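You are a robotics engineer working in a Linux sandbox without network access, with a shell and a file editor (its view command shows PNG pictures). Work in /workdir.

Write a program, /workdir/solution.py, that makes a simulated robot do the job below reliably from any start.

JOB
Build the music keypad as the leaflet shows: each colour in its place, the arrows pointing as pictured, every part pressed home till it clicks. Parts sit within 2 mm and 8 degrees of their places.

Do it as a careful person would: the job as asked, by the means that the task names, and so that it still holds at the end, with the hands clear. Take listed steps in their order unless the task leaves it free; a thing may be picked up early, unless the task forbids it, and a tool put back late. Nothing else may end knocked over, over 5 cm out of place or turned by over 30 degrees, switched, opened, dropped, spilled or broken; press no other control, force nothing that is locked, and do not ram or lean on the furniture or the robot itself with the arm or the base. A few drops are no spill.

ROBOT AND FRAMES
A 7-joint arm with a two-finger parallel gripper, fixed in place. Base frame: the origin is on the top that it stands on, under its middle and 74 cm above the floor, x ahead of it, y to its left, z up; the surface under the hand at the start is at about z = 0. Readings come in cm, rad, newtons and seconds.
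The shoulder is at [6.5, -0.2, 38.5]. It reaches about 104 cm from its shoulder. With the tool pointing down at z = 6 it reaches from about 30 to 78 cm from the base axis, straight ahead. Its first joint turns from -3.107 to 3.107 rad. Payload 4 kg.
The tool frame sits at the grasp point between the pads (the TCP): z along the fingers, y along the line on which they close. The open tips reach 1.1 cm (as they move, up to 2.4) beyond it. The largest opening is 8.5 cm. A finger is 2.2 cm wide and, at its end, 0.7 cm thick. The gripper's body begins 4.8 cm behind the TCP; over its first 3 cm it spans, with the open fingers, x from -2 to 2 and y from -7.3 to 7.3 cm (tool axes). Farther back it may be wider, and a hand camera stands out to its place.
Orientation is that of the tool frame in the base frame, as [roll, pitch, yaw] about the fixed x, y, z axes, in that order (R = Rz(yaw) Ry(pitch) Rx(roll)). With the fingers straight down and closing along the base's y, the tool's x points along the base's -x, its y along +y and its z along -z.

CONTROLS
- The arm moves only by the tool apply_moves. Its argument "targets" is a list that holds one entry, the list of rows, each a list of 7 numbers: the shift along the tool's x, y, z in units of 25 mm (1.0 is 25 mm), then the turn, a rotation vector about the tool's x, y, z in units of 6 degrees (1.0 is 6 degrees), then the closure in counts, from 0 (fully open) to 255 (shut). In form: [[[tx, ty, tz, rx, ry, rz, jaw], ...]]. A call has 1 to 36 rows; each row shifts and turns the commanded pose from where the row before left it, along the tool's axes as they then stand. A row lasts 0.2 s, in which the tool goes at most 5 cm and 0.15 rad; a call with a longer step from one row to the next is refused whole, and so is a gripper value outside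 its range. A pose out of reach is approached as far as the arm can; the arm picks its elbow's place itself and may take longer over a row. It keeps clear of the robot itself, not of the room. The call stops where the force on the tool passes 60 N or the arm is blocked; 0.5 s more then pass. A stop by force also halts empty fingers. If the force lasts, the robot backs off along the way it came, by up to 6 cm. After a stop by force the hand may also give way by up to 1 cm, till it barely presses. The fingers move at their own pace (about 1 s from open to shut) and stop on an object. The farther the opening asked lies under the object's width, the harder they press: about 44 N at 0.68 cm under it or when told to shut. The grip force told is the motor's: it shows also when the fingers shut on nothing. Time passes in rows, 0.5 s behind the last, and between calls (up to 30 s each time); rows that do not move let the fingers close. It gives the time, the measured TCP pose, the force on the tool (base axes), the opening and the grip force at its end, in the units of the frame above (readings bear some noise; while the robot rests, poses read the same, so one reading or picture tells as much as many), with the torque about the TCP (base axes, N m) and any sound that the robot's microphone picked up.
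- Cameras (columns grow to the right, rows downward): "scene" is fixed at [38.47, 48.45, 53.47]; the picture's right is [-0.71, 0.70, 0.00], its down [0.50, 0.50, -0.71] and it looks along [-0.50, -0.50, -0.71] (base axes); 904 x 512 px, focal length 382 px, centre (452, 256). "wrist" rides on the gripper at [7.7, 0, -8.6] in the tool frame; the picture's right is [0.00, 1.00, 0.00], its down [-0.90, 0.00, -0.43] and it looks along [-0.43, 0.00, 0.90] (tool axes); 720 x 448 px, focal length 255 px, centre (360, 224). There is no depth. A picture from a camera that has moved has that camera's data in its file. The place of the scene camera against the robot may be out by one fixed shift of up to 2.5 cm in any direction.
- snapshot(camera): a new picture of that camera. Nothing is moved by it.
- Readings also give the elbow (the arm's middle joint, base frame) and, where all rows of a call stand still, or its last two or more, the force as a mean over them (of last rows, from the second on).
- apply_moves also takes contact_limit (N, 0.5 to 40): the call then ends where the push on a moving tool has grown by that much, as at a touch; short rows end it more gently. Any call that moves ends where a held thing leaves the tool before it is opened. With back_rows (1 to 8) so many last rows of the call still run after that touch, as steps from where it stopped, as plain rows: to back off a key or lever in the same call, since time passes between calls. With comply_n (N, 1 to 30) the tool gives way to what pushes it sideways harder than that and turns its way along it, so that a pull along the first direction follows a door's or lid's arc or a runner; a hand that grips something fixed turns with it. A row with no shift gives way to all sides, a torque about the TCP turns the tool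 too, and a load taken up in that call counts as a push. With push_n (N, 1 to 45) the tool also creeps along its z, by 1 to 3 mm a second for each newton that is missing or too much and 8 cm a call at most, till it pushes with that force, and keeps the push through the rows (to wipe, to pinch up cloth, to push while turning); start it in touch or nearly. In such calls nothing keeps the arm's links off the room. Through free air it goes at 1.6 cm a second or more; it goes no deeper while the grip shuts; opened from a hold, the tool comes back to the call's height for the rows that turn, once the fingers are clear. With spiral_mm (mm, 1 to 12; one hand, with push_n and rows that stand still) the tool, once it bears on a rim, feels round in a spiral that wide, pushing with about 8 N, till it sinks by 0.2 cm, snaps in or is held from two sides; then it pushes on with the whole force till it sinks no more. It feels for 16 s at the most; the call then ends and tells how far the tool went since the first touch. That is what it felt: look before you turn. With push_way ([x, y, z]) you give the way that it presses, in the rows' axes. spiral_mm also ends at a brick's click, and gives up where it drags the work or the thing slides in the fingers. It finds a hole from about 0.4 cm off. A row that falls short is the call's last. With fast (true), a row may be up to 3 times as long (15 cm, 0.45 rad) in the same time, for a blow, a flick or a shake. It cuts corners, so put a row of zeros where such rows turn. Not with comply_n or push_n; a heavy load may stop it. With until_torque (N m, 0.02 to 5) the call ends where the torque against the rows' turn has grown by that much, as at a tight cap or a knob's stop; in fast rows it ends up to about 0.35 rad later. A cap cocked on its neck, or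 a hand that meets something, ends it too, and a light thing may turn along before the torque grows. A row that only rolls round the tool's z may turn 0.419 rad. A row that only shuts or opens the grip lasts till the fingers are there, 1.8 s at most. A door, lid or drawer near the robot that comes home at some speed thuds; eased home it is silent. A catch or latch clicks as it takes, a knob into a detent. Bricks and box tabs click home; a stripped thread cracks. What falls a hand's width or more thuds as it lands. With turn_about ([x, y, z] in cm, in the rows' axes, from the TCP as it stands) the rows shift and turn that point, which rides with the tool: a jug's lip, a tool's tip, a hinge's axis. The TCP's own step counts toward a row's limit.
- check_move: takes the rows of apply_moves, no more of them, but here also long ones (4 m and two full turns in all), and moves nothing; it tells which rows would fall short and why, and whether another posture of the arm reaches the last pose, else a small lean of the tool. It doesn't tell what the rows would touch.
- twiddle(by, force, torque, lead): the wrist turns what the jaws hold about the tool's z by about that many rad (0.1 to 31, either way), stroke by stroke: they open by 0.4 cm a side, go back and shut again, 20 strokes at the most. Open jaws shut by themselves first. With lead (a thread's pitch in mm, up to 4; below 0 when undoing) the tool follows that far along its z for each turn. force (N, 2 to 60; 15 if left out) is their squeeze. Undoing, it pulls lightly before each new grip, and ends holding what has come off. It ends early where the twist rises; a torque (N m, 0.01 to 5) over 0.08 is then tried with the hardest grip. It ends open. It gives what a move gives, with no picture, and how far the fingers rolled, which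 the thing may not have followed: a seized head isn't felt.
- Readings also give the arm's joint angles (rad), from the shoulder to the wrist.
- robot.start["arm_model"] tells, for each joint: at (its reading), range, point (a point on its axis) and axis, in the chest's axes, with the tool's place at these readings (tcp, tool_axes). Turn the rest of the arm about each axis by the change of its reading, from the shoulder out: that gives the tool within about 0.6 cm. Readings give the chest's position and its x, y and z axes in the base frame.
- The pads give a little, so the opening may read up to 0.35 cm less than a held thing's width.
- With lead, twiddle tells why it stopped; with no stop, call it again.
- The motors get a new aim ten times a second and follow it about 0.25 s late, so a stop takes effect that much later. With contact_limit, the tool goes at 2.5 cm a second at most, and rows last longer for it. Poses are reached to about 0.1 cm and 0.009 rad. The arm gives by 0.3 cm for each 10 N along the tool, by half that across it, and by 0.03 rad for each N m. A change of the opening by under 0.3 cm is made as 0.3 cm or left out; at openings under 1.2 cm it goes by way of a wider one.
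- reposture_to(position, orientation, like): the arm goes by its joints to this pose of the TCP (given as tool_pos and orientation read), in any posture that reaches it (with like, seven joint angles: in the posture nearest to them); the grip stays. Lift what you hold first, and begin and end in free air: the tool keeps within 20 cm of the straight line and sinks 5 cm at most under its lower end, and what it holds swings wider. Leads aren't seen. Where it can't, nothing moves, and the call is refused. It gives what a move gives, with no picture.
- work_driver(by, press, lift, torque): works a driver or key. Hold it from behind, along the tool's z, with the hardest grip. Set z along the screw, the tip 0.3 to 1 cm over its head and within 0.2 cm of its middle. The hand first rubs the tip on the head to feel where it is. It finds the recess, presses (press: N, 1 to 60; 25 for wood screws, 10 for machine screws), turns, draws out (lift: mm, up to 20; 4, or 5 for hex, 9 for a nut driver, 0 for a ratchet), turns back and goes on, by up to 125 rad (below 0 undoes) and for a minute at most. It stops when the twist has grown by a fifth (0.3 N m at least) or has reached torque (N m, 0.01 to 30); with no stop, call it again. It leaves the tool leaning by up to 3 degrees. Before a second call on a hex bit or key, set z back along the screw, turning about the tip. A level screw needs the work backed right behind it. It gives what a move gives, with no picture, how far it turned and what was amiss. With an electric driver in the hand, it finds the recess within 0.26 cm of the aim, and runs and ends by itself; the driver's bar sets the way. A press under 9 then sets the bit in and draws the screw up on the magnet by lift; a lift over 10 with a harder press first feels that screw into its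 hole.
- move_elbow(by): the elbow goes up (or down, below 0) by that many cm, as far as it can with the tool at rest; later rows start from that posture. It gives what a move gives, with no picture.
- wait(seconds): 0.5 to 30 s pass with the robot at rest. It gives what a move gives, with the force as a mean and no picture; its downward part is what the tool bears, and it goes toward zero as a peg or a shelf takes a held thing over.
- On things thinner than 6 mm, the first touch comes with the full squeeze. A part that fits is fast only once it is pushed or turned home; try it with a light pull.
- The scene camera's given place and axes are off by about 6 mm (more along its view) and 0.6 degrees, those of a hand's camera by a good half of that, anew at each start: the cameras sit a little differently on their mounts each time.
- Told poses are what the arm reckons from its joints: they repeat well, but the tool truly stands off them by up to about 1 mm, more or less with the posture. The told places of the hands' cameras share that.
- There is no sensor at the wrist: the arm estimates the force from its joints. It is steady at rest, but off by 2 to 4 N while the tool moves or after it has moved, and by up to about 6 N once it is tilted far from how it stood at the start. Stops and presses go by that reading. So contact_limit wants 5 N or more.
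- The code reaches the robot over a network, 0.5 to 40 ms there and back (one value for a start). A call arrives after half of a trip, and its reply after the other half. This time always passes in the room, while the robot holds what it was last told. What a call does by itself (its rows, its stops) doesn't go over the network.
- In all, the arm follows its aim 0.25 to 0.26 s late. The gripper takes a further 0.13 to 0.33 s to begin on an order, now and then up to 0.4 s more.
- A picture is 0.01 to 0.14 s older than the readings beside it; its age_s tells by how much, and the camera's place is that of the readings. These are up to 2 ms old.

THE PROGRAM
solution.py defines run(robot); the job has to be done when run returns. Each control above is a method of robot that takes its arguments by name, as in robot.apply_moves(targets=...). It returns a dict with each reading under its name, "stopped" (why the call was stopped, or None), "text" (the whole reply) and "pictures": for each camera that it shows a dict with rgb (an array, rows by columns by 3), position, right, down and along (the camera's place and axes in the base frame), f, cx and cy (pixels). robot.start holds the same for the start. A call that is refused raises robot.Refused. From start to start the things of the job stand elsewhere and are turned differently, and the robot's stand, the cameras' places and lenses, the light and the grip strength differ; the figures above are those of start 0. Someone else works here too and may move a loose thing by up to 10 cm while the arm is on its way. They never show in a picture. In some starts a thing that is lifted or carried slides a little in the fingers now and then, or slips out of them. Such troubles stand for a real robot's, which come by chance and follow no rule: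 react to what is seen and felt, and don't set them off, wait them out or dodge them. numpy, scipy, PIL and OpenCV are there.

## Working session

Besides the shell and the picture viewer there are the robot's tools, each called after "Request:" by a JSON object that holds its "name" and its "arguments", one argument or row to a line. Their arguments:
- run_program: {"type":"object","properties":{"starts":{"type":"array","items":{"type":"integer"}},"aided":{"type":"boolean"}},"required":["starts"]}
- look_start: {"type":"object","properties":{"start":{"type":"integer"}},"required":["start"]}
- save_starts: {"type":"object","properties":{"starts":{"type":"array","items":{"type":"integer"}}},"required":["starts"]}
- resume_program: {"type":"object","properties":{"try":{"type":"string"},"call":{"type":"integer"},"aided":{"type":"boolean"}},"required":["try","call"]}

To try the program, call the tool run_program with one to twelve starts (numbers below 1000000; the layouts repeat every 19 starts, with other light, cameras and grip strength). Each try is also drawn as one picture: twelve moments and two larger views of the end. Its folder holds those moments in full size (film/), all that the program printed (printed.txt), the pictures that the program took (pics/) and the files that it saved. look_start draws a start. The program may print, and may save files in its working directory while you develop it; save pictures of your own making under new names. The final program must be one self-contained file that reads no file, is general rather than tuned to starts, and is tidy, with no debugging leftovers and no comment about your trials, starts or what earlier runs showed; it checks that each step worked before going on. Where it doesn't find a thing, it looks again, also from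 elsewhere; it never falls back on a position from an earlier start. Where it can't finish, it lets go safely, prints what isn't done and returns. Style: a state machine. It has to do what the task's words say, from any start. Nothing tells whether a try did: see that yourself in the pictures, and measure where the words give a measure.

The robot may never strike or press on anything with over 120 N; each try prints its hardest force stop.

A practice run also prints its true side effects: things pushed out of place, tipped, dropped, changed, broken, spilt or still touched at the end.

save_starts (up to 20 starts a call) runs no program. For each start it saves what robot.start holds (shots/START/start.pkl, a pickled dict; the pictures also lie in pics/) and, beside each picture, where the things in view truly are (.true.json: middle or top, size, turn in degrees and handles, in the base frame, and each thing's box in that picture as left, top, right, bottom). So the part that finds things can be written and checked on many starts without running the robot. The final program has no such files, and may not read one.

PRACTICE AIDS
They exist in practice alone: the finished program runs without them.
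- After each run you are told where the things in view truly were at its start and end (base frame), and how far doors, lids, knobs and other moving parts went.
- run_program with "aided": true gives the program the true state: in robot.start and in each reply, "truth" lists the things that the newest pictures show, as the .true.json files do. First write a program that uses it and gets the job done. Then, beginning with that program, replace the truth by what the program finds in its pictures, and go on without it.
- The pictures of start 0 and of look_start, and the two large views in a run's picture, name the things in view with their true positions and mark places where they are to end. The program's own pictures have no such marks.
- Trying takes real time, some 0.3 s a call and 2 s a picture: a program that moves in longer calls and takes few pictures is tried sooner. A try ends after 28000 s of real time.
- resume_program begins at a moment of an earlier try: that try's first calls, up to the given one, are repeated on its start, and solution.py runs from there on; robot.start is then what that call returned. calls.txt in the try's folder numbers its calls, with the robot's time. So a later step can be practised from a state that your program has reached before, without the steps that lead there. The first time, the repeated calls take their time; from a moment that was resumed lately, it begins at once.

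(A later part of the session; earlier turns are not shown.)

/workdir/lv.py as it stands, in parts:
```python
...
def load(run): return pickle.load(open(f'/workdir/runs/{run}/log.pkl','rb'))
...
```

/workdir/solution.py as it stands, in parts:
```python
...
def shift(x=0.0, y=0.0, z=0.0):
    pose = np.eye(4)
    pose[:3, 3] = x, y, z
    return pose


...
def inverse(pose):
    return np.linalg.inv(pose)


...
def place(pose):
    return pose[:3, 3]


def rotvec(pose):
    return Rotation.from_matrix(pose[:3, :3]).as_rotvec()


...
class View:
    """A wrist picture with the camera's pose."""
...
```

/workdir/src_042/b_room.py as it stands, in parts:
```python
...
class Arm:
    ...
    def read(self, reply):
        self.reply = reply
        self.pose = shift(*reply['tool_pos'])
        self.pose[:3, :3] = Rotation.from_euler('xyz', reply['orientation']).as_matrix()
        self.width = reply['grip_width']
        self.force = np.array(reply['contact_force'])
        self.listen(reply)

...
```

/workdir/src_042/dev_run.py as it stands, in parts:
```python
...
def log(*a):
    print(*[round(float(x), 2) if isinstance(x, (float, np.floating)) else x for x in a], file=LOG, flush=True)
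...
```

View /workdir/v/a.png

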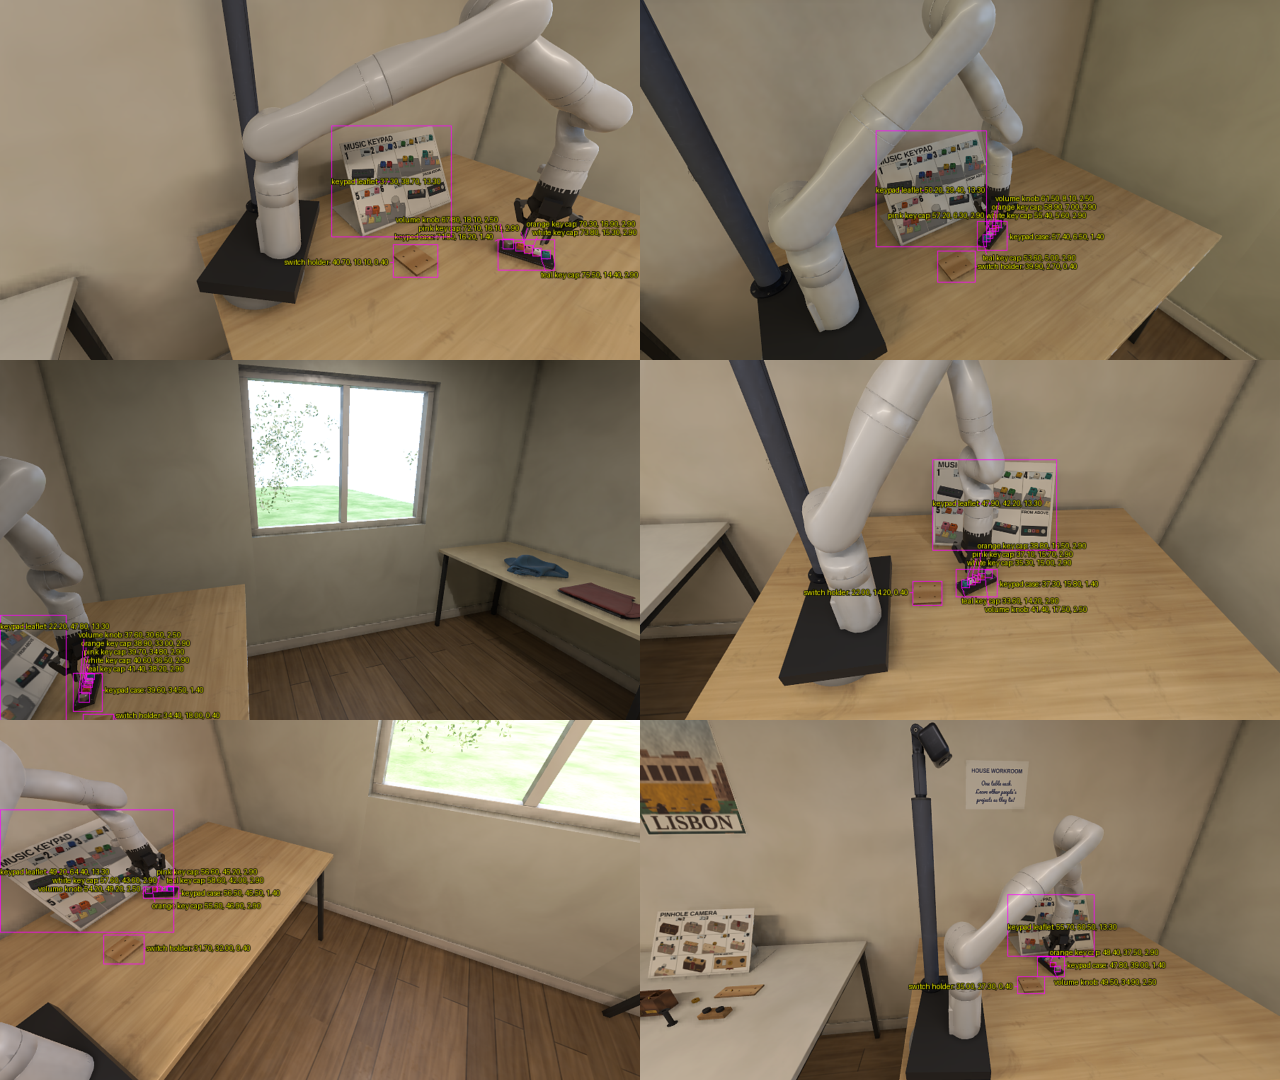

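Request:
{"name": "run_program", "arguments": {
  "starts": [229,235,236,241,230],
  "aided": true
}}

```text
start 229: the program ran to its end; ended at 633 s after 451 calls; force stops 0; side effects: none; picture: runs/047_start229/film.png
truly, at the start (base frame, cm): keypad case middle [71.8, 16.2, 1.4], turned 154.0 degrees; blue key switch middle [58.1, 33.4, 0.9], turned 76.0 degrees; teal key cap middle [61.5, 1.7, 0.5], turned -19.0 degrees; red key switch middle [54.9, 23.4, 0.9], turned -151.0 degrees; white key cap middle [62.1, 21.5, 0.5], turned -98.0 degrees; yellow key switch middle [59.6, 17.5, 0.9], turned -15.0 degrees; pink key cap middle [46.1, 17.0, 0.5], turned -74.0 degrees; green key switch middle [50.8, 32.6, 0.9], turned -72.0 degrees; orange key cap middle [67.9, 31.0, 0.5], turned -132.0 degrees; volume knob middle [58.0, 11.9, 0.8], turned -11.0 degrees; keypad leaflet middle [37.3, 38.7, 13.3], turned 37.0 degrees
truly, at the end (base frame, cm): keypad case middle [71.8, 16.1, 1.4], turned 154.0 degrees; teal key cap middle [75.5, 14.4, 2.9], turned 154.0 degrees; white key cap middle [73.8, 15.2, 2.9], turned 154.0 degrees; pink key cap middle [72.1, 16.0, 2.9], turned -116.0 degrees; orange key cap middle [70.4, 16.8, 2.9], turned 154.0 degrees; volume knob middle [67.9, 18.1, 2.5], turned -39.0 degrees; switch holder middle [40.7, 10.1, 0.4], turned 40.0 degrees; keypad leaflet middle [37.3, 38.7, 13.3], turned 37.0 degrees
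insert: the white cap slid in the fingers
insert: the white cap slid in the fingers
insert: the pink cap slid in the fingers
insert: the pink cap slid in the fingers
insert: the orange cap slid in the fingers
insert: the orange cap slid in the fingers
insert: the knob slid in the fingers
insert: the knob slid in the fingers
carry: the knob slipped out
The keypad is built.
{'white cap set down': 2, 'pink cap set down': 2, 'orange cap set down': 2, 'knob set down': 1} calls 451 pics 114 t 632.9 cpu 58 maxf 26 MB 441
max aside, y [16.15 -0.8 ] base y -12.060677516462183

start 235: the program ran to its end; ended at 567 s after 392 calls; force stops 0; side effects: none; picture: runs/047_start235/film.png
truly, at the start (base frame, cm): keypad case middle [57.3, 6.5, 1.4], turned 21.0 degrees; blue key switch middle [51.0, -3.1, 0.9], turned 99.0 degrees; teal key cap middle [72.3, 12.6, 0.5], turned -179.0 degrees; red key switch middle [68.4, -1.9, 0.9], turned 67.0 degrees; white key cap middle [54.5, -9.8, 0.5], turned -62.0 degrees; yellow key switch middle [69.2, 8.6, 0.9], turned -107.0 degrees; pink key cap middle [75.6, -5.2, 0.5], turned 46.0 degrees; green key switch middle [38.3, 12.6, 0.9], turned 83.0 degrees; orange key cap middle [48.8, -16.1, 0.5], turned -75.0 degrees; volume knob middle [55.1, -4.1, 0.8], turned -68.0 degrees; keypad leaflet middle [50.2, 29.4, 13.3], turned 0.0 degrees; switch holder middle [39.9, 2.7, 0.4], turned 0.0 degrees
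truly, at the end (base frame, cm): keypad case middle [57.4, 6.5, 1.4], turned 21.0 degrees; teal key cap middle [53.5, 5.0, 2.9], turned 20.0 degrees; white key cap middle [55.3, 5.7, 2.9], turned 21.0 degrees; pink key cap middle [57.1, 6.4, 2.9], turned 111.0 degrees; orange key cap middle [58.9, 7.0, 2.9], turned 21.0 degrees; volume knob middle [61.5, 8.0, 2.5], turned -47.0 degrees; switch holder middle [39.9, 2.7, 0.4], turned 0.0 degrees; keypad leaflet middle [50.2, 29.4, 13.3], turned 0.0 degrees
grasp: the red switch was not gripped well
grasp: the green switch was not gripped well
The keypad is built.
{'red switch set down': 2, 'green switch set down': 1, 'teal cap set down': 1} calls 392 pics 100 t 567.0 cpu 67 maxf 19 MB 452
max aside, y [16.53 -4.91] base y -29.387960641346442

start 236: the program ran to its end; ended at 399 s after 300 calls; force stops 0; side effects: none; picture: runs/047_start236/film.png
truly, at the start (base frame, cm): keypad case middle [14.6, -31.6, 1.4], turned -56.0 degrees; blue key switch middle [25.5, -9.8, 0.9], turned 1.0 degrees; teal key cap middle [41.0, -26.0, 0.5], turned -106.0 degrees; red key switch middle [28.2, -13.1, 0.9], turned 6.0 degrees; white key cap middle [24.9, -28.7, 0.5], turned 128.0 degrees; yellow key switch middle [38.7, -14.2, 0.9], turned -21.0 degrees; pink key cap middle [20.7, -18.1, 0.5], turned -69.0 degrees; green key switch middle [19.8, -9.1, 0.9], turned 125.0 degrees; orange key cap middle [44.5, -33.0, 0.5], turned -43.0 degrees; volume knob middle [27.3, -4.1, 0.8], turned 114.0 degrees; keypad leaflet middle [51.2, 5.0, 13.3], turned -40.0 degrees
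truly, at the end (base frame, cm): keypad case middle [14.7, -31.7, 1.4], turned -56.0 degrees; teal key cap middle [12.4, -28.3, 2.9], turned -56.0 degrees; white key cap middle [13.4, -29.9, 2.9], turned -56.0 degrees; pink key cap middle [14.5, -31.4, 2.9], turned -56.0 degrees; orange key cap middle [15.6, -33.0, 2.9], turned -56.0 degrees; volume knob middle [17.1, -35.3, 2.5], turned 73.0 degrees; switch holder middle [17.7, 3.5, 0.4], turned -49.0 degrees
The keypad is built.
{'green switch set down': 1, 'white cap set down': 1} calls 300 pics 72 t 399.1 cpu 36 maxf 24 MB 337
max aside, y [ 15.79 -17.74] base y -32.64845226117571

start 241: the program ran to its end; ended at 368 s after 287 calls; force stops 0; side effects: none; picture: runs/047_start241/film.png
truly, at the start (base frame, cm): keypad case middle [39.6, 34.5, 1.4], turned -116.0 degrees; blue key switch middle [46.4, 27.8, 0.9], turned 98.0 degrees; teal key cap middle [47.1, 13.4, 0.5], turned 59.0 degrees; white key cap middle [49.8, 30.3, 0.5], turned 38.0 degrees; yellow key switch middle [53.0, 23.8, 0.9], turned -97.0 degrees; pink key cap middle [54.0, 35.9, 0.5], turned -88.0 degrees; green key switch middle [66.6, 34.8, 0.9], turned -15.0 degrees; orange key cap middle [60.4, 50.9, 0.5], turned -118.0 degrees; volume knob middle [50.7, 49.8, 0.8], turned 36.0 degrees; keypad leaflet middle [22.2, 47.8, 13.3], turned 60.0 degrees
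truly, at the end (base frame, cm): keypad case middle [39.6, 34.5, 1.4], turned -117.0 degrees; teal key cap middle [41.5, 38.2, 2.9], turned -116.0 degrees; white key cap middle [40.6, 36.5, 2.9], turned -116.0 degrees; pink key cap middle [39.8, 34.8, 2.9], turned -27.0 degrees; orange key cap middle [38.9, 33.1, 2.9], turned -116.0 degrees; volume knob middle [37.7, 30.6, 2.5], turned 46.0 degrees; switch holder middle [34.4, 18.0, 0.4], turned 49.0 degrees; keypad leaflet middle [22.2, 47.8, 13.3], turned 60.0 degrees
The keypad is built.
{'white cap set down': 1} calls 287 pics 69 t 367.8 cpu 30 maxf 26 MB 328
max aside, y [17.39 -8.88] base y -10.166975670706915

start 230: the program ran to its end; ended at 451 s after 318 calls; force stops 0; side effects: none; picture: runs/047_start230/film.png
truly, at the start (base frame, cm): keypad case middle [45.3, 9.5, 1.4], turned -101.0 degrees; blue key switch middle [55.1, 16.2, 0.9], turned 66.0 degrees; teal key cap middle [50.8, 24.3, 0.5], turned 26.0 degrees; red key switch middle [13.4, 27.0, 0.9], turned -18.0 degrees; white key cap middle [59.2, 23.5, 0.5], turned -156.0 degrees; yellow key switch middle [34.7, 11.6, 0.9], turned 84.0 degrees; pink key cap middle [49.4, 19.7, 0.5], turned -37.0 degrees; green key switch middle [24.8, -1.2, 0.9], turned -138.0 degrees; orange key cap middle [29.6, 20.0, 0.5], turned 161.0 degrees; volume knob middle [56.7, -3.4, 0.8], turned -173.0 degrees; keypad leaflet middle [29.4, 44.0, 13.3], turned 6.0 degrees; switch holder middle [19.1, 14.5, 0.4], turned -2.0 degrees
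truly, at the end (base frame, cm): keypad case middle [45.3, 9.6, 1.4], turned -101.0 degrees; teal key cap middle [46.1, 13.6, 2.9], turned -101.0 degrees; white key cap middle [45.7, 11.8, 2.9], turned -101.0 degrees; pink key cap middle [45.4, 9.9, 2.9], turned 169.0 degrees; orange key cap middle [45.0, 8.0, 2.9], turned -101.0 degrees; volume knob middle [44.5, 5.3, 2.5], turned 93.0 degrees; switch holder middle [19.1, 14.5, 0.4], turned -2.0 degrees; keypad leaflet middle [29.4, 44.0, 13.3], turned 6.0 degrees
carry: the yellow switch slipped out
The keypad is built.
{'yellow switch set down': 2} calls 318 pics 78 t 451.2 cpu 46 maxf 23 MB 407
max aside, y [ 14.48 -10.86] base y -41.52795649469894
```

```bash
cd /workdir && cp solution_042.py solution.py; grep "inhand\|TROUBLE\|SPIRAL\|heard" runs/047_start229/log.txt | cut -c1-200; echo; grep -B6 -A8 "TROUBLE" runs/047_start235/log.txt | cut -c1-200
```

```text
  inhand False [ 0.08  0.01 -0.  ] 0.48 w 1.55 1.55 true [0.33 0.01 0.13] 0
     #61 [75.23, 14.64, 5.01] [-9.0, -1.6, 21.8] 0.0  heard: snap
  inhand False [ 0.07 -0.    0.  ] 0.47 w 1.55 1.55 true [0.23 0.04 0.23] 3
     #95 [73.55, 15.39, 5.02] [-7.7, -1.7, 22.7] 0.0  heard: snap
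  inhand False [0.08 0.01 0.  ] 0.59 w 1.55 1.55 true [0.27 0.08 0.14] 0
     #130 [71.68, 16.11, 5.03] [-8.7, -2.4, 20.3] 0.0  heard: snap
  inhand False [-0.02 -0.01 -0.  ] 0.45 w 1.55 1.55 true [ 0.32 -0.01  0.17] 4
     #164 [70.08, 17.06, 5.03] [-8.7, -1.8, 24.0] 0.0  heard: snap
  inhand False [-0.08  0.05 -0.  ] 0.45 w 1.68 1.68 true [ 0.28 -0.06  0.18] 0
     #185 [75.11, 14.56, 5.02] [-4.7, 0.0, 13.0] 1.68  heard: snap
  inhand True [-0.11  0.01  0.  ] 0.91 w 1.68 1.52 true [ 0.31  0.04 -0.32] 1
  TROUBLE the white cap slid in the fingers [0.91] ([73.7, 15.2, 5.0], 1)
  inhand True [ 0.05 -0.03 -0.  ] 0.28 w 1.68 1.68 true [0.28 0.06 0.12] 1
  TROUBLE the white cap slid in the fingers [0.28] ([73.8, 15.3, 5.4], 1)
  inhand True [ 0.05  0.   -0.  ] 0.28 w 1.68 1.68 true [0.34 0.06 0.13] 0
     #250 [73.43, 15.37, 5.08] [-4.1, 0.5, 8.4] 1.68  heard: snap
  inhand True [ 0.03 -0.03 -0.  ] 0.31 w 1.68 1.68 true [0.36 0.07 0.12] 0
  TROUBLE the pink cap slid in the fingers [0.31] ([72.1, 16.1, 5.4], 0)
  inhand True [0.   0.01 0.  ] 0.36 w 1.68 1.68 true [0.27 0.01 0.15] 1
  TROUBLE the pink cap slid in the fingers [0.36] ([72.1, 16.0, 5.4], 1)
  inhand True [ 0.03 -0.   -0.  ] 0.27 w 1.68 1.65 true [0.3  0.05 0.15] 0
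     #316 [71.6, 16.21, 5.03] [-4.0, -0.8, 13.2] 1.68  heard: snap
  inhand True [-0.01  0.03  0.  ] 0.34 w 1.68 1.68 true [0.22 0.09 0.04] 0
  TROUBLE the orange cap slid in the fingers [0.34] ([70.4, 16.9, 5.3], 0)
  inhand True [ 0.02 -0.02  0.  ] 0.33 w 1.65 1.65 true [0.31 0.04 0.22] 0
  TROUBLE the orange cap slid in the fingers [0.33] ([70.4, 16.7, 5.4], 0)
  inhand True [-0.    0.01  0.  ] 0.29 w 1.68 1.68 true [ 0.33 -0.01  0.11] 1
     #381 [70.0, 16.99, 5.03] [-2.8, -0.5, 9.9] 1.68  heard: snap
  inhand True [-0.04  0.    0.  ] 0.25 w 2.15 2.15 true [ 0.33 -0.03  0.15] 0
  TROUBLE the knob slid in the fingers [0.25] ([67.8, 18.0, 5.4], 0)
  inhand True [ 0.03 -0.01  0.  ] 0.21 w 2.15 2.15 true [0.33 0.02 0.19] 0
  TROUBLE the knob slid in the fingers [0.21] ([67.8, 18.1, 5.5], 0)
  TROUBLE the knob slipped out [0.21] ([56.6, 5.0, 0.8], 0)
  inhand True [ 0.09 -0.02  0.  ] 0.23 w 2.15 2.15 true [0.31 0.04 0.17] 0
     SPIRAL 623.2 [67.45, 18.23, 4.62] [1.3, 0.7, 0.5] stopped in row 2: it sank and bears again, or is held from two sides; the commanded pose is now the measured one | joints allow a turn about the 
     #442 [67.45, 18.23, 4.62] [1.3, 0.7, 0.5] 2.15 stopped in row 2: it sank and bears again, or is held from two sides; the commanded pose i heard: snap

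seek #61 red switch t 83.1
  measure [68.37 -1.9   0.9 ] 0.85 2 0.0
  sure 0.85 [68.33 -1.91 -0.04] tilt 0.0 [-0.07 -0.01 -0.04] ([68.4, -1.9, 0.9], 0)
choose #65 red switch t 86.8
  pick [-0.03 62.78  2.94 -0.37 -0.    0.  ] to [ 0.12 49.99  3.87  0.24 -0.   -0.  ] FIT 2.86
grasp #65 red switch t 86.8
  TROUBLE the red switch was not gripped well [0.67] ([58.6, -3.9, 0.7], 112)
recover #73 red switch t 98.0
seek #73 red switch t 98.0
  measure [68.35 -1.91  0.9 ] 0 0 False
  measure [58.39 -4.06  0.9 ] 0.62 4 111.8
  sure 0.62 [59.06 -3.25  1.05] tilt 111.8 [-0.06 -0.01  0.02] ([58.6, -3.9, 0.7], 112)
choose #90 red switch t 126.4
  pick [-0.37 45.85  2.86  1.28  0.5  -0.15] to [-0.33 55.45  2.73 -0.   -0.    0.08] MOVE 2.86
grasp #90 red switch t 126.4
--
seek #191 green switch t 279.5
  measure [38.32 12.65  0.9 ] 0.89 2 0.0
  sure 0.89 [38.24 12.58  0.04] tilt 0.0 [-0.06 -0.02  0.04] ([38.3, 12.6, 0.9], 0)
choose #197 green switch t 286.6
  pick [ 0.37 35.    3.02 -0.49 -0.    0.  ] to [ 0.13 53.75  3.88  0.23 -0.   -0.  ] FIT 2.86
grasp #197 green switch t 286.6
  TROUBLE the green switch was not gripped well [0.75] ([38.4, 13.3, 0.8], 34)
recover #205 green switch t 300.7
seek #205 green switch t 300.7
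  measure [38.25 12.6   0.9 ] 0.98 4 34.34
  sure 0.98 [38.3  12.79  0.09] tilt 34.34 [-0.04 -0.01  0.04] ([38.4, 13.3, 0.8], 34)
choose #213 green switch t 318.7
  pick [ 0.4  35.17  2.86 -2.09  0.   -0.  ] to [-0.2  69.28  2.79  0.39 -0.23  0.55] MOVE 2.86
grasp #213 green switch t 318.7
  w 1.56 held [0.91 0.   2.83] sure 0.74
```

```bash
cd /workdir && head -40 runs/047_start229/log.txt | cut -c1-200; for d in runs/03[1-9]* runs/04[1-7]*; do [ -f $d/log.txt ] && python3 - $d <<'EOF'
import sys,re,numpy as np
d=sys.argv[1]; T=open(d+'/log.txt').read()
v=[[float(x) for x in m.split()] for m in re.findall(r'inhand False.*true \[(.*?)\]',T)]
s=[float(m) for m in re.findall(r'inhand \w+ \[.*?\] (\S+) w',T)]
m=re.search(r'mount .*',T)
if v and m: print(d[5:], int(d.split('start')[1])%19, np.median(v,0).round(2), np.median(s).round(2), m.group(0)[:80])
EOF
done
```

```text
survey #0 None t 0.0
  votes 28.31 7 [37. 38.  0.] 38.0 [131.38  98.98  69.96]
find_case #17 None t 28.7
calibrate #19 None t 32.8
  leaflet True [-0.49 -0.53  0.  ] -0.15
  mount [ 0.18  0.75 -0.14] [0.01 0.02 0.04 0.03 0.03 0.03] [71.75 16.12  0.  ]
seek #31 blue switch t 48.0
  measure [58.36 32.36  0.9 ] 0.96 2 0.0
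  sure 0.96 [58.06 33.41  0.01] tilt 0.0 [-0.04  0.01  0.01] ([58.1, 33.4, 0.9], 0)
choose #35 blue switch t 52.3
  pick [ 0.57 61.53  2.99  0.75 -0.   -0.  ] to [ 0.21 70.55  3.88 -0.66 -0.    0.  ] FIT 2.86
grasp #35 blue switch t 52.3
  w 1.55 held [0.42 0.   2.96] sure 0.79
carry #41 blue switch t 62.2
insert #42 blue switch t 65.6
  inhand False [ 0.08  0.01 -0.  ] 0.48 w 1.55 1.55 true [0.33 0.01 0.13] 0
     #45 [75.12, 14.55, 4.26] [0.4, -0.4, 1.2] 1.55 touch
     #46 [75.12, 14.55, 4.26] [-2.2, -0.9, 5.6] 1.55 
     #47 [75.12, 14.55, 4.26] [-5.8, -1.7, 11.4] 1.55 
   case [0.95 0.89] goal [75.11 14.56  3.93] -> verify
verify #50 blue switch t 74.0
  share blue switch True [0.74 1.  ] [ 0.02 -0.02  0.02] case [0.94 0.89] [71.75 16.12  0.03]
press #52 blue switch t 75.5
     #56 [75.11, 14.64, 5.19] [1.2, 0.4, 0.1] 0.0 touch
     #58 [75.15, 14.64, 5.14] [-1.0, 0.2, 8.5] 0.0 
     #59 [75.18, 14.63, 5.14] [-3.3, -0.4, 12.7] 0.0 
     #60 [75.23, 14.65, 5.11] [-5.8, -0.9, 17.8] 0.0 
     #61 [75.23, 14.64, 5.01] [-9.0, -1.6, 21.8] 0.0  heard: snap
  height -0.14
verify #63 blue switch t 88.2
  share blue switch True [0.77 1.  ] [-0.02  0.    0.02] case [0.94 0.92] [71.77 16.13  0.06]
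seek #65 red switch t 89.9
  measure [54.88 23.37  0.9 ] 0.92 2 0.0
  sure 0.92 [54.9  23.4   0.01] tilt 0.0 [-0.   -0.    0.01] ([54.9, 23.4, 0.9], 0)
choose #69 red switch t 94.6
  pick [ 0.45 53.76  2.99  0.06 -0.   -0.  ] to [ 0.22 69.07  3.94 -0.67 -0.    0.  ] FIT 2.86
grasp #69 red switch t 94.6
  w 1.55 held [0.41 0.   2.93] sure 0.82
carry #75 red switch t 103.6
insert #76 red switch t 105.7
031_start141 8 [0.09 0.06 0.02] 0.73 mount [ 0.48  0.25 -0.52] [0.02 0.03 0.01 0.03 0.01 0.03] [ 14.66 -31.72   0.  ]
031_start142 9 [-0.04  0.02 -0.03] 0.73 mount [-0.31 -0.06 -0.96] [0.01 0.02 0.01 0.01 0.01 0.02] [47.83 38.93  0.  ]
031_start143 10 [ 0.   -0.04  0.  ] 0.85 mount [ 0.5  -0.15 -0.14] [0.01 0.05 0.02 0.02 0.02 0.01] [44.73 32.06  0.  ]
031_start145 12 [-0.01  0.01  0.  ] 0.71 mount [ 0.01  0.02 -0.45] [0.01 0.02 0.02 0.01 0.05 0.02] [33.75 24.87  0.  ]
031_start148 15 [0.01 0.03 0.03] 0.81 mount [0.05 0.45 0.79] [0.01 0.03 0.02 0.01 0.01 0.01] [ 28.37 -47.98   0.  ]
031_start149 16 [ 0.03 -0.08 -0.03] 0.87 mount [0.31 0.08 0.06] [0.01 0.05 0.01 0.01 0.02 0.02] [34.88 14.61  0.  ]
031_start151 18 [ 0.   -0.02  0.03] 0.81 mount [ 0.29  0.13 -0.42] [0.01 0.02 0.01 0.02 0.01 0.01] [32.78 31.6   0.  ]
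032_start140 7 [-0.01 -0.01  0.  ] 0.88 mount [ 0.14 -0.58 -0.14] [0.01 0.02 0.01 0.02 0.03 0.03] [57.32  6.48  0.  ]
032_start141 8 [0.1  0.04 0.  ] 0.77 mount [ 0.45  0.23 -0.51] [0.01 0.03 0.01 0.04 0.01 0.04] [ 14.66 -31.72   0.  ]
032_start142 9 [-0.01  0.03  0.04] 0.87 mount [-0.25 -0.08 -0.95] [0.02 0.04 0.02 0.02 0.03 0.03] [47.84 38.92  0.  ]
032_start144 11 [0.03 0.04 0.01] 0.84 mount [-0.2  -0.07 -0.74] [0.01 0.06 0.02 0.02 0.02 0.02] [23.18 32.95  0.  ]
032_start146 13 [-0.03  0.03 -0.04] 0.82 mount [ 0.26  0.15 -0.5 ] [0.02 0.05 0.   0.03 0.01 0.01] [39.61 34.46  0.  ]
032_start147 14 [ 0.01  0.02 -0.01] 0.82 mount [-0.09 -0.12  0.07] [0.02 0.03 0.01 0.02 0.02 0.03] [ 18.34 -33.5    0.  ]
032_start150 17 [ 0.01 -0.02 -0.03] 0.77 mount [-0.02 -0.4   0.21] [0.02 0.03 0.   0.01 0.01 0.02] [56.45 45.56  0.  ]
032_start152 0 [-0.02  0.01 -0.04] 0.71 mount [0.31 0.33 0.42] [0.01 0.01 0.01 0.03 0.01 0.01] [36.08  1.86  0.  ]
032_start153 1 [-0.04  0.01 -0.03] 0.82 mount [ 0.41  0.13 -0.14] [0.02 0.01 0.02 0.02 0.   0.01] [71.71 16.16  0.  ]
032_start154 2 [0.   0.08 0.  ] 0.59 mount [ 0.04 -0.44  0.17] [0.01 0.03 0.03 0.05 0.04 0.04] [45.25  9.6   0.  ]
032_start155 3 [ 0.   -0.02  0.02] 0.89 mount [-0.05 -0.24 -0.09] [0.02 0.01 0.02 0.01 0.01 0.03] [26.62 29.51  0.  ]
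032_start156 4 [ 0.01 -0.02 -0.03] 0.79 mount [ 0.38 -0.04 -0.69] [0.02 0.07 0.01 0.01 0.02 0.03] [37.63 21.55  0.  ]
033_start157 5 [-0.02  0.   -0.01] 0.77 mount [ 0.31 -0.12 -0.47] [0.01 0.02 0.01 0.02 0.01 0.02] [26.5  22.36  0.  ]
033_start158 6 [0.02 0.   0.02] 0.83 mount [ 0.19  0.06 -0.2 ] [0.01 0.02 0.02 0.01 0.02 0.01] [ 34.01 -22.04   0.  ]
033_start159 7 [-0.03  0.01  0.  ] 0.86 mount [ 0.19  0.2  -0.36] [0.01 0.05 0.01 0.02 0.02 0.02] [57.31  6.42  0.  ]
033_start160 8 [ 0.   -0.02  0.  ] 0.76 mount [ 0.15  0.01 -0.34] [0.03 0.02 0.02 0.01 0.01 0.07] [ 14.65 -31.62   0.  ]
033_start161 9 [-0.07 -0.02  0.04] 0.77 mount [-0.01 -0.4   0.53] [0.05 0.02 0.02 0.03 0.03 0.03] [47.89 38.99  0.  ]
033_start162 10 [ 0.06 -0.01 -0.03] 0.77 mount [ 0.25 -0.06  0.16] [0.01 0.03 0.02 0.01 0.02 0.01] [44.76 32.02  0.  ]
037_start145 12 [-0.04  0.05  0.06] 0.57 mount [ 0.01  0.04 -0.44] [0.01 0.04 0.03 0.02 0.04 0.03] [33.74 24.87  0.  ] le
037_start150 17 [ 0.03 -0.02  0.  ] 0.8 mount [-0.01 -0.43  0.22] [0.03 0.02 0.01 0.01 0.03 0.02] [56.45 45.56  0.  ] le
037_start153 1 [-0.03  0.03  0.01] 0.84 mount [ 0.4   0.12 -0.15] [0.02 0.01 0.02 0.02 0.01 0.01] [71.72 16.16  0.  ] le
037_start155 3 [ 0.   -0.03  0.01] 0.88 mount [-0.   -0.27 -0.1 ] [0.02 0.01 0.01 0.01 0.01 0.01] [26.62 29.51  0.  ] le
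037_start158 6 [ 0.03 -0.03  0.02] 0.82 mount [ 0.16  0.09 -0.16] [0.02 0.04 0.03 0.03 0.04 0.02] [ 34.   -22.03   0.  ]
037_start160 8 [-0.02  0.01  0.02] 0.81 mount [ 0.19  0.02 -0.35] [0.04 0.02 0.04 0.01 0.02 0.06] [ 14.65 -31.62   0.  ]
037_start161 9 [-0.06 -0.05  0.  ] 0.73 mount [-0.02 -0.32  0.53] [0.05 0.01 0.02 0.03 0.03 0.01] [47.89 38.99  0.  ] le
037_start162 10 [0.06 0.01 0.01] 0.81 mount [ 0.28 -0.09  0.16] [0.02 0.03 0.01 0.02 0.02 0.02] [44.76 32.02  0.  ] le
038_start158 6 [0.04 0.01 0.01] 0.83 mount [ 0.19  0.11 -0.17] [0.02 0.04 0.04 0.03 0.02 0.01] [ 34.   -22.03   0.  ]
038_start161 9 [-0.07 -0.01  0.02] 0.75 mount [-0.09 -0.27  0.59] [0.07 0.1  0.04 0.02 0.01 0.07] [47.89 38.97  0.  ]
038_start162 10 [ 0.06 -0.    0.04] 0.88 mount [ 0.28 -0.08  0.16] [0.02 0.03 0.01 0.02 0.01 0.02] [44.77 32.02  0.  ]
038_start163 11 [ 0.02 -0.07 -0.02] 0.79 mount [-0.35 -0.2   0.06] [0.   0.04 0.03 0.01 0.03 0.04] [23.08 32.95  0.  ]
038_start164 12 [0.03 0.03 0.03] 0.86 mount [-0.18 -0.1   0.01] [0.02 0.01 0.02 0.01 0.02 0.01] [33.82 24.91  0.  ]
038_start169 17 [-0.01  0.02  0.  ] 0.78 mount [0.1  0.12 0.06] [0.01 0.06 0.02 0.03 0.01 0.01] [56.56 45.49  0.  ]
038_start170 18 [ 0.   -0.02 -0.  ] 0.76 mount [-0.08  0.16 -0.07] [0.02 0.01 0.03 0.01 0.03 0.01] [32.79 31.67  0.  ]
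038_start174 3 [-0.02 -0.    0.  ] 0.65 mount [-0.2   0.45  0.05] [0.03 0.04 0.02 0.01 0.02 0.01] [26.62 29.5   0.  ]
038_start177 6 [-0.05  0.   -0.03] 0.74 mount [ 0.39 -0.13 -0.02] [0.01 0.01 0.01 0.03 0.03 0.02] [ 33.98 -21.99   0.  ]
038_start181 10 [-0.01  0.   -0.02] 0.78 mount [-0.16  0.11  0.67] [0.02 0.04 0.02 0.01 0.01 0.02] [44.71 32.04  0.  ]
041_start165 13 [-0.03  0.   -0.01] 0.82 mount [ 0.3   0.13 -0.52] [0.01 0.05 0.01 0.01 0.01 0.04] [39.59 34.47  0.  ]
041_start166 14 [0.07 0.02 0.03] 0.75 mount [ 0.27 -0.09 -0.43] [0.03 0.05 0.04 0.02 0.03 0.01] [ 18.35 -33.55   0.  ]
041_start167 15 [-0.03  0.   -0.01] 0.79 mount [0.46 0.1  0.11] [0.02 0.04 0.02 0.01 0.03 0.01] [ 28.37 -47.98   0.  ]
041_start168 16 [ 0.04 -0.02  0.  ] 0.82 mount [ 0.5   0.09 -0.32] [0.02 0.01 0.02 0.02 0.01 0.01] [34.9  14.58  0.  ]
041_start170 18 [ 0.01 -0.03  0.01] 0.84 mount [-0.02  0.17 -0.07] [0.01 0.02 0.01 0.02 0.03 0.02] [32.77 31.67  0.  ]
041_start171 0 [-0.04  0.08 -0.03] 0.86 mount [-0.13  0.02 -0.2 ] [0.03 0.02 0.04 0.   0.02 0.05] [35.98  1.88  0.  ]
041_start172 1 [-0.04 -0.02  0.02] 0.66 mount [ 0.02 -0.15 -1.07] [0.02 0.03 0.01 0.04 0.01 0.02] [71.77 16.17  0.  ]
041_start174 3 [-0.02  0.02 -0.  ] 0.66 mount [-0.28  0.38  0.05] [0.02 0.03 0.01 0.02 0.03 0.01] [26.62 29.51  0.  ]
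044_start225 16 [0.05 0.03 0.05] 0.91 mount [ 0.04 -0.02 -0.53] [0.   0.01 0.01 0.03 0.01 0.01] [34.93 14.58  0.  ]
044_start734561 2 [-0.01  0.    0.03] 0.81 mount [-0.11  0.11  0.24] [0.02 0.06 0.03 0.03 0.02 0.02] [45.25  9.54  0.  ]
047_start229 1 [0.28 0.01 0.17] 0.33 mount [ 0.18  0.75 -0.14] [0.01 0.02 0.04 0.03 0.03 0.03] [71.75 16.12  0.  ]
047_start230 2 [-0.05  0.   -0.01] 0.79 mount [-0.07 -0.08 -0.46] [0.02 0.03 0.03 0.02 0.02 0.03] [45.31  9.6   0.  ]
047_start235 7 [-0.06  0.02  0.  ] 0.85 mount [ 0.13 -0.44 -0.42] [0.02 0.01 0.04 0.01 0.01 0.04] [57.31  6.43  0.  ]
047_start236 8 [0.03 0.   0.03] 0.84 mount [-0.25  0.2  -0.38] [0.01 0.03 0.02 0.02 0.01 0.01] [ 14.65 -31.64   0.  ]
047_start241 13 [ 0.03  0.01 -0.04] 0.84 mount [ 0.11 -0.04  0.22] [0.01 0.05 0.03 0.01 0.02 0.03] [39.62 34.52  0.  ]
```

Request:
{"name": "save_starts", "arguments": {
  "starts": [229,230,235,300,301,302,303,304,305,306,307,308,309,310,311,312,313,314,315,316]
}}

```text
shots/229: start.pkl, pics/000_scene.true.json, pics/000_wrist.true.json
shots/230: start.pkl, pics/000_scene.true.json, pics/000_wrist.true.json
shots/235: start.pkl, pics/000_scene.true.json, pics/000_wrist.true.json
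shots/300: start.pkl, pics/000_scene.true.json, pics/000_wrist.true.json
shots/301: start.pkl, pics/000_scene.true.json, pics/000_wrist.true.json
shots/302: start.pkl, pics/000_scene.true.json, pics/000_wrist.true.json
shots/303: start.pkl, pics/000_scene.true.json, pics/000_wrist.true.json
shots/304: start.pkl, pics/000_scene.true.json, pics/000_wrist.true.json
shots/305: start.pkl, pics/000_scene.true.json, pics/000_wrist.true.json
shots/306: start.pkl, pics/000_scene.true.json, pics/000_wrist.true.json
shots/307: start.pkl, pics/000_scene.true.json, pics/000_wrist.true.json
shots/308: start.pkl, pics/000_scene.true.json, pics/000_wrist.true.json
shots/309: start.pkl, pics/000_scene.true.json, pics/000_wrist.true.json
shots/310: start.pkl, pics/000_scene.true.json, pics/000_wrist.true.json
shots/311: start.pkl, pics/000_scene.true.json, pics/000_wrist.true.json
shots/312: start.pkl, pics/000_scene.true.json, pics/000_wrist.true.json
shots/313: start.pkl, pics/000_scene.true.json, pics/000_wrist.true.json
shots/314: start.pkl, pics/000_scene.true.json, pics/000_wrist.true.json
shots/315: start.pkl, pics/000_scene.true.json, pics/000_wrist.true.json
shots/316: start.pkl, pics/000_scene.true.json, pics/000_wrist.true.json
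```

```bash
cd /workdir && cat > k6.py <<'EOF'
import pickle,glob,numpy as np
from solution import *
np.set_printoptions(suppress=True,precision=3,linewidth=200)
for d in sorted(glob.glob('shots/*'),key=lambda s:int(s[6:])):
    s=pickle.load(open(d+'/start.pkl','rb')); p=s['pictures']['wrist']
    v=View(p,8.5); T=shift(*s['tool_pos']); T[:3,:3]=Rotation.from_euler('xyz',s['orientation']).as_matrix()
    E=inverse(T)@v.tool
    print(d[6:],place(inverse(T)@v.told),place(E),rotvec(E),p['f'],p['cx'],p['cy'],p['rgb'].shape)
EOF
python3 k6.py
```

```text
0 [ 7.65  -0.152 -8.54 ] [-0.001 -0.002 -0.034] [-0.001 -0.001  0.001] 255.2 360.0 224.0 (448, 720, 3)
1 [ 7.65  -0.112 -8.55 ] [-0.006  0.027 -0.048] [ 0.001 -0.001 -0.   ] 255.2 360.0 224.0 (448, 720, 3)
2 [ 7.653 -0.134 -8.516] [-0.002 -0.013 -0.012] [ 0.001 -0.001  0.002] 255.2 360.0 224.0 (448, 720, 3)
3 [ 7.65  -0.136 -8.54 ] [ 0.005  0.024 -0.028] [-0.001  0.    -0.001] 255.2 360.0 224.0 (448, 720, 3)
4 [ 7.63  -0.163 -8.55 ] [-0.036 -0.022 -0.057] [-0.    -0.002  0.001] 255.2 360.0 224.0 (448, 720, 3)
5 [ 7.65 -0.15 -8.51] [-0.004 -0.003 -0.006] [ 0.001 -0.001 -0.001] 255.2 360.0 224.0 (448, 720, 3)
6 [ 7.64  -0.139 -8.51 ] [-0.023 -0.003 -0.014] [-0.    -0.002  0.002] 255.2 360.0 224.0 (448, 720, 3)
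7 [ 7.653 -0.141 -8.525] [ 0.001 -0.004 -0.019] [ 0.001 -0.001  0.   ] 255.2 360.0 224.0 (448, 720, 3)
8 [ 7.66 -0.13 -8.49] [0.012 0.02  0.019] [-0.001 -0.    -0.   ] 255.2 360.0 224.0 (448, 720, 3)
9 [ 7.66 -0.16 -8.52] [ 0.007 -0.014 -0.015] [ 0.    -0.001 -0.   ] 255.2 360.0 224.0 (448, 720, 3)
10 [ 7.65  -0.144 -8.51 ] [-0.011  0.023 -0.014] [-0.001 -0.002 -0.002] 255.2 360.0 224.0 (448, 720, 3)
11 [ 7.643 -0.156 -8.475] [-0.01  -0.022  0.03 ] [ 0.001 -0.001  0.001] 255.2 360.0 224.0 (448, 720, 3)
12 [ 7.66  -0.131 -8.53 ] [-0.001  0.016 -0.033] [ 0.    -0.002 -0.   ] 255.2 360.0 224.0 (448, 720, 3)
13 [ 7.67  -0.132 -8.54 ] [ 0.026 -0.012 -0.027] [0.001 0.    0.002] 255.2 360.0 224.0 (448, 720, 3)
14 [ 7.64  -0.157 -8.53 ] [-0.016  0.003 -0.028] [-0.001 -0.001 -0.001] 255.2 360.0 224.0 (448, 720, 3)
15 [ 7.66  -0.129 -8.53 ] [ 0.006  0.017 -0.026] [ 0.001 -0.001 -0.001] 255.2 360.0 224.0 (448, 720, 3)
16 [ 7.63  -0.124 -8.5  ] [-0.034  0.004 -0.006] [ 0.001 -0.002  0.001] 255.2 360.0 224.0 (448, 720, 3)
17 [ 7.623 -0.12  -8.505] [-0.035  0.034 -0.006] [-0.001 -0.001 -0.   ] 255.2 360.0 224.0 (448, 720, 3)
18 [ 7.61  -0.124 -8.52 ] [-0.06  0.01 -0.03] [ 0.    -0.003  0.001] 255.2 360.0 224.0 (448, 720, 3)
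19 [ 7.616 -0.13  -8.531] [-0.021  0.021 -0.011] [ 0.     0.001 -0.001] 255.2 360.0 224.0 (448, 720, 3)
20 [ 7.66 -0.16 -8.52] [ 0.019 -0.019 -0.004] [-0.001  0.001  0.001] 255.2 360.0 224.0 (448, 720, 3)
21 [ 7.633 -0.127 -8.495] [-0.016  0.023  0.013] [ 0.001 -0.    -0.001] 255.2 360.0 224.0 (448, 720, 3)
22 [ 7.64  -0.167 -8.49 ] [-0.042 -0.02  -0.011] [ 0.    -0.004 -0.   ] 255.2 360.0 224.0 (448, 720, 3)
23 [ 7.6   -0.155 -8.51 ] [-0.054 -0.007 -0.007] [-0.002 -0.001  0.002] 255.2 360.0 224.0 (448, 720, 3)
24 [ 7.62 -0.14 -8.51] [-0.023 -0.027  0.004] [0.003 0.    0.001] 255.2 360.0 224.0 (448, 720, 3)
25 [ 7.651 -0.143 -8.538] [ 0.001 -0.002 -0.03 ] [ 0.001 -0.    -0.   ] 255.2 360.0 224.0 (448, 720, 3)
26 [ 7.62  -0.141 -8.51 ] [-0.017  0.004  0.009] [-0.     0.001  0.   ] 255.2 360.0 224.0 (448, 720, 3)
27 [ 7.67  -0.139 -8.53 ] [ 0.011  0.011 -0.031] [ 0.002 -0.002 -0.003] 255.2 360.0 224.0 (448, 720, 3)
28 [ 7.66  -0.156 -8.53 ] [-0.    -0.003 -0.032] [-0.002 -0.002  0.001] 255.2 360.0 224.0 (448, 720, 3)
29 [ 7.673 -0.12  -8.525] [ 0.009  0.03  -0.031] [ 0.    -0.002 -0.001] 255.2 360.0 224.0 (448, 720, 3)
30 [ 7.66  -0.139 -8.52 ] [ 0.006 -0.009 -0.016] [ 0.    -0.001  0.002] 255.2 360.0 224.0 (448, 720, 3)
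31 [ 7.65 -0.14 -8.51] [ 0.009 -0.002  0.005] [0.    0.001 0.001] 255.2 360.0 224.0 (448, 720, 3)
32 [ 7.64  -0.158 -8.5  ] [-0.005  0.004  0.012] [-0.001  0.    -0.001] 255.2 360.0 224.0 (448, 720, 3)
33 [ 7.68  -0.144 -8.49 ] [ 0.021 -0.017  0.009] [ 0.    -0.001  0.002] 255.2 360.0 224.0 (448, 720, 3)
34 [ 7.66  -0.135 -8.53 ] [ 0.002  0.007 -0.03 ] [-0.    -0.001  0.   ] 255.2 360.0 224.0 (448, 720, 3)
35 [ 7.6   -0.159 -8.47 ] [-0.05  -0.031  0.038] [ 0.001 -0.     0.001] 255.2 360.0 224.0 (448, 720, 3)
36 [ 7.653 -0.16  -8.515] [ 0.006  0.009 -0.006] [-0.001 -0.    -0.002] 255.2 360.0 224.0 (448, 720, 3)
37 [ 7.7   -0.162 -8.5  ] [ 0.032  0.    -0.009] [-0.003 -0.003  0.001] 255.2 360.0 224.0 (448, 720, 3)
38 [ 7.64  -0.139 -8.5  ] [-0.025 -0.018 -0.005] [ 0.003 -0.002  0.   ] 255.2 360.0 224.0 (448, 720, 3)
39 [ 7.65 -0.12 -8.51] [-0.002  0.036 -0.004] [-0.001 -0.001  0.   ] 255.2 360.0 224.0 (448, 720, 3)
40 [ 7.66  -0.159 -8.52 ] [-0.01  -0.005 -0.031] [-0.002 -0.003  0.001] 255.2 360.0 224.0 (448, 720, 3)
41 [ 7.653 -0.12  -8.526] [ 0.002  0.048 -0.019] [-0.001 -0.001 -0.002] 255.2 360.0 224.0 (448, 720, 3)
42 [ 7.623 -0.151 -8.515] [-0.034 -0.022 -0.014] [ 0.002 -0.001  0.   ] 255.2 360.0 224.0 (448, 720, 3)
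43 [ 7.77  -0.188 -8.45 ] [ 0.11  -0.041  0.048] [ 0.    -0.002 -0.001] 255.2 360.0 224.0 (448, 720, 3)
44 [ 7.647 -0.14  -8.505] [-0.008 -0.009 -0.001] [ 0.    -0.001  0.002] 255.2 360.0 224.0 (448, 720, 3)
45 [ 7.63  -0.128 -8.54 ] [-0.027  0.013 -0.039] [-0.001 -0.001  0.001] 255.2 360.0 224.0 (448, 720, 3)
46 [ 7.627 -0.141 -8.505] [-0.033  0.005 -0.007] [-0.001 -0.002  0.001] 255.2 360.0 224.0 (448, 720, 3)
47 [ 7.64  -0.128 -8.49 ] [-0.024  0.017  0.005] [-0.001 -0.002  0.001] 255.2 360.0 224.0 (448, 720, 3)
48 [ 7.66  -0.159 -8.54 ] [-0.001 -0.002 -0.043] [-0.001 -0.002 -0.   ] 255.2 360.0 224.0 (448, 720, 3)
49 [ 7.64  -0.147 -8.48 ] [-0.021  0.004  0.017] [-0.001 -0.002  0.   ] 255.2 360.0 224.0 (448, 720, 3)
50 [ 7.66  -0.143 -8.5  ] [0.007 0.014 0.004] [-0.001 -0.001 -0.001] 255.2 360.0 224.0 (448, 720, 3)
51 [ 7.646 -0.15  -8.53 ] [-0.013  0.004 -0.031] [-0.001 -0.002 -0.   ] 255.2 360.0 224.0 (448, 720, 3)
52 [ 7.66  -0.159 -8.52 ] [-0.003 -0.016 -0.024] [ 0.001 -0.002 -0.001] 255.2 360.0 224.0 (448, 720, 3)
53 [ 7.63  -0.137 -8.5  ] [-0.031  0.026 -0.003] [-0.002 -0.002 -0.001] 255.2 360.0 224.0 (448, 720, 3)
54 [ 7.63  -0.139 -8.52 ] [-0.025  0.001 -0.017] [-0.    -0.001  0.001] 255.2 360.0 224.0 (448, 720, 3)
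55 [ 7.653 -0.153 -8.505] [0.002 0.02  0.   ] [-0.003 -0.001 -0.001] 255.2 360.0 224.0 (448, 720, 3)
56 [ 7.64  -0.147 -8.49 ] [-0.016 -0.031  0.013] [ 0.003 -0.001  0.   ] 255.2 360.0 224.0 (448, 720, 3)
100 [ 7.66  -0.143 -8.5  ] [-0.     0.001 -0.002] [-0.001 -0.002  0.002] 255.2 360.0 224.0 (448, 720, 3)
101 [ 7.61  -0.157 -8.49 ] [-0.041 -0.009  0.017] [ 0.    -0.001 -0.001] 255.2 360.0 224.0 (448, 720, 3)
102 [ 7.61 -0.16 -8.41] [-0.051 -0.029  0.088] [ 0.001 -0.002  0.   ] 255.2 360.0 224.0 (448, 720, 3)
103 [ 7.66 -0.14 -8.51] [ 0.006  0.02  -0.006] [ 0.    -0.001 -0.002] 255.2 360.0 224.0 (448, 720, 3)
104 [ 7.64  -0.142 -8.53 ] [-0.023 -0.016 -0.034] [ 0.001 -0.002  0.001] 255.2 360.0 224.0 (448, 720, 3)
105 [ 7.64  -0.173 -8.54 ] [-0.023 -0.012 -0.045] [-0.002 -0.002 -0.   ] 255.2 360.0 224.0 (448, 720, 3)
106 [ 7.65  -0.175 -8.53 ] [-0.009 -0.027 -0.03 ] [ 0.    -0.001 -0.001] 255.2 360.0 224.0 (448, 720, 3)
107 [ 7.661 -0.149 -8.52 ] [ 0.007 -0.003 -0.016] [-0.    -0.001  0.   ] 255.2 360.0 224.0 (448, 720, 3)
108 [ 7.637 -0.168 -8.514] [-0.012 -0.015 -0.006] [ 0.    -0.    -0.001] 255.2 360.0 224.0 (448, 720, 3)
109 [ 7.63  -0.127 -8.52 ] [-0.023  0.013 -0.015] [-0.    -0.001  0.001] 255.2 360.0 224.0 (448, 720, 3)
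110 [ 7.65  -0.159 -8.52 ] [-0.01  -0.031 -0.022] [ 0.001 -0.002  0.001] 255.2 360.0 224.0 (448, 720, 3)
111 [ 7.63  -0.149 -8.5  ] [-0.03  -0.004 -0.002] [-0.    -0.002  0.   ] 255.2 360.0 224.0 (448, 720, 3)
112 [ 7.67 -0.16 -8.53] [ 0.01  -0.015 -0.032] [-0.    -0.002  0.   ] 255.2 360.0 224.0 (448, 720, 3)
113 [ 7.653 -0.14  -8.506] [-0.001 -0.021 -0.001] [ 0.002 -0.001  0.001] 255.2 360.0 224.0 (448, 720, 3)
114 [ 7.647 -0.147 -8.495] [-0.012 -0.001  0.004] [-0.    -0.002  0.   ] 255.2 360.0 224.0 (448, 720, 3)
115 [ 7.66  -0.148 -8.55 ] [-0.001  0.003 -0.053] [ 0.    -0.002 -0.001] 255.2 360.0 224.0 (448, 720, 3)
116 [ 7.63 -0.17 -8.54] [-0.038 -0.041 -0.048] [ 0.001 -0.003  0.001] 255.2 360.0 224.0 (448, 720, 3)
117 [ 7.66  -0.168 -8.5  ] [ 0.004 -0.014  0.002] [-0.001 -0.001  0.   ] 255.2 360.0 224.0 (448, 720, 3)
118 [ 7.63  -0.139 -8.51 ] [-0.027  0.018 -0.009] [-0.    -0.001 -0.001] 255.2 360.0 224.0 (448, 720, 3)
119 [ 7.65  -0.153 -8.51 ] [-0.004  0.01  -0.007] [-0.002 -0.001 -0.   ] 255.2 360.0 224.0 (448, 720, 3)
229 [ 7.97  -0.112 -8.35 ] [0.316 0.019 0.154] [ 0.001 -0.001  0.001] 255.2 360.0 224.0 (448, 720, 3)
230 [ 7.65  -0.142 -8.53 ] [-0.004 -0.001 -0.027] [ 0.    -0.001  0.   ] 255.2 360.0 224.0 (448, 720, 3)
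235 [ 7.657 -0.128 -8.525] [-0.017  0.032 -0.039] [-0.002 -0.003 -0.   ] 255.2 360.0 224.0 (448, 720, 3)
300 [ 7.694 -0.13  -8.489] [0.039 0.017 0.013] [ 0.    -0.001 -0.   ] 255.2 360.0 224.0 (448, 720, 3)
301 [ 7.63  -0.152 -8.52 ] [-0.028  0.003 -0.02 ] [-0.    -0.001 -0.001] 255.2 360.0 224.0 (448, 720, 3)
302 [ 7.65  -0.138 -8.5  ] [-0.001  0.002  0.006] [-0.    -0.001  0.001] 255.2 360.0 224.0 (448, 720, 3)
303 [ 7.64  -0.137 -8.52 ] [-0.024  0.012 -0.025] [-0.    -0.002 -0.   ] 255.2 360.0 224.0 (448, 720, 3)
304 [ 7.653 -0.154 -8.546] [ 0.011 -0.034 -0.03 ] [0.002 0.001 0.001] 255.2 360.0 224.0 (448, 720, 3)
305 [ 7.66  -0.149 -8.5  ] [0.014 0.012 0.01 ] [-0.001 -0.    -0.001] 255.2 360.0 224.0 (448, 720, 3)
306 [ 7.64  -0.167 -8.54 ] [-0.019 -0.019 -0.04 ] [-0.    -0.001 -0.   ] 255.2 360.0 224.0 (448, 720, 3)
307 [ 7.63  -0.129 -8.52 ] [-0.022  0.016 -0.014] [ 0.001 -0.001 -0.001] 255.2 360.0 224.0 (448, 720, 3)
308 [ 7.61  -0.131 -8.5  ] [-0.043  0.02   0.004] [ 0.001 -0.001 -0.002] 255.2 360.0 224.0 (448, 720, 3)
309 [ 7.65  -0.113 -8.51 ] [-0.001  0.006 -0.003] [ 0.002 -0.001  0.001] 255.2 360.0 224.0 (448, 720, 3)
310 [ 7.647 -0.147 -8.505] [-0.005 -0.008  0.001] [ 0.001 -0.001 -0.001] 255.2 360.0 224.0 (448, 720, 3)
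311 [ 7.64  -0.152 -8.51 ] [-0.008 -0.015 -0.001] [ 0.    -0.     0.001] 255.2 360.0 224.0 (448, 720, 3)
312 [ 7.62  -0.143 -8.52 ] [-0.031 -0.008 -0.014] [ 0.003 -0.001 -0.002] 255.2 360.0 224.0 (448, 720, 3)
313 [ 7.64  -0.131 -8.51 ] [-0.023  0.011 -0.014] [ 0.    -0.002 -0.   ] 255.2 360.0 224.0 (448, 720, 3)
314 [ 7.66  -0.168 -8.5  ] [ 0.006 -0.028  0.004] [ 0.    -0.001  0.   ] 255.2 360.0 224.0 (448, 720, 3)
315 [ 7.63 -0.15 -8.49] [-0.027 -0.013  0.011] [ 0.    -0.001  0.001] 255.2 360.0 224.0 (448, 720, 3)
316 [ 7.63  -0.152 -8.55 ] [-0.021  0.027 -0.045] [-0.003 -0.001 -0.001] 255.2 360.0 224.0 (448, 720, 3)
```

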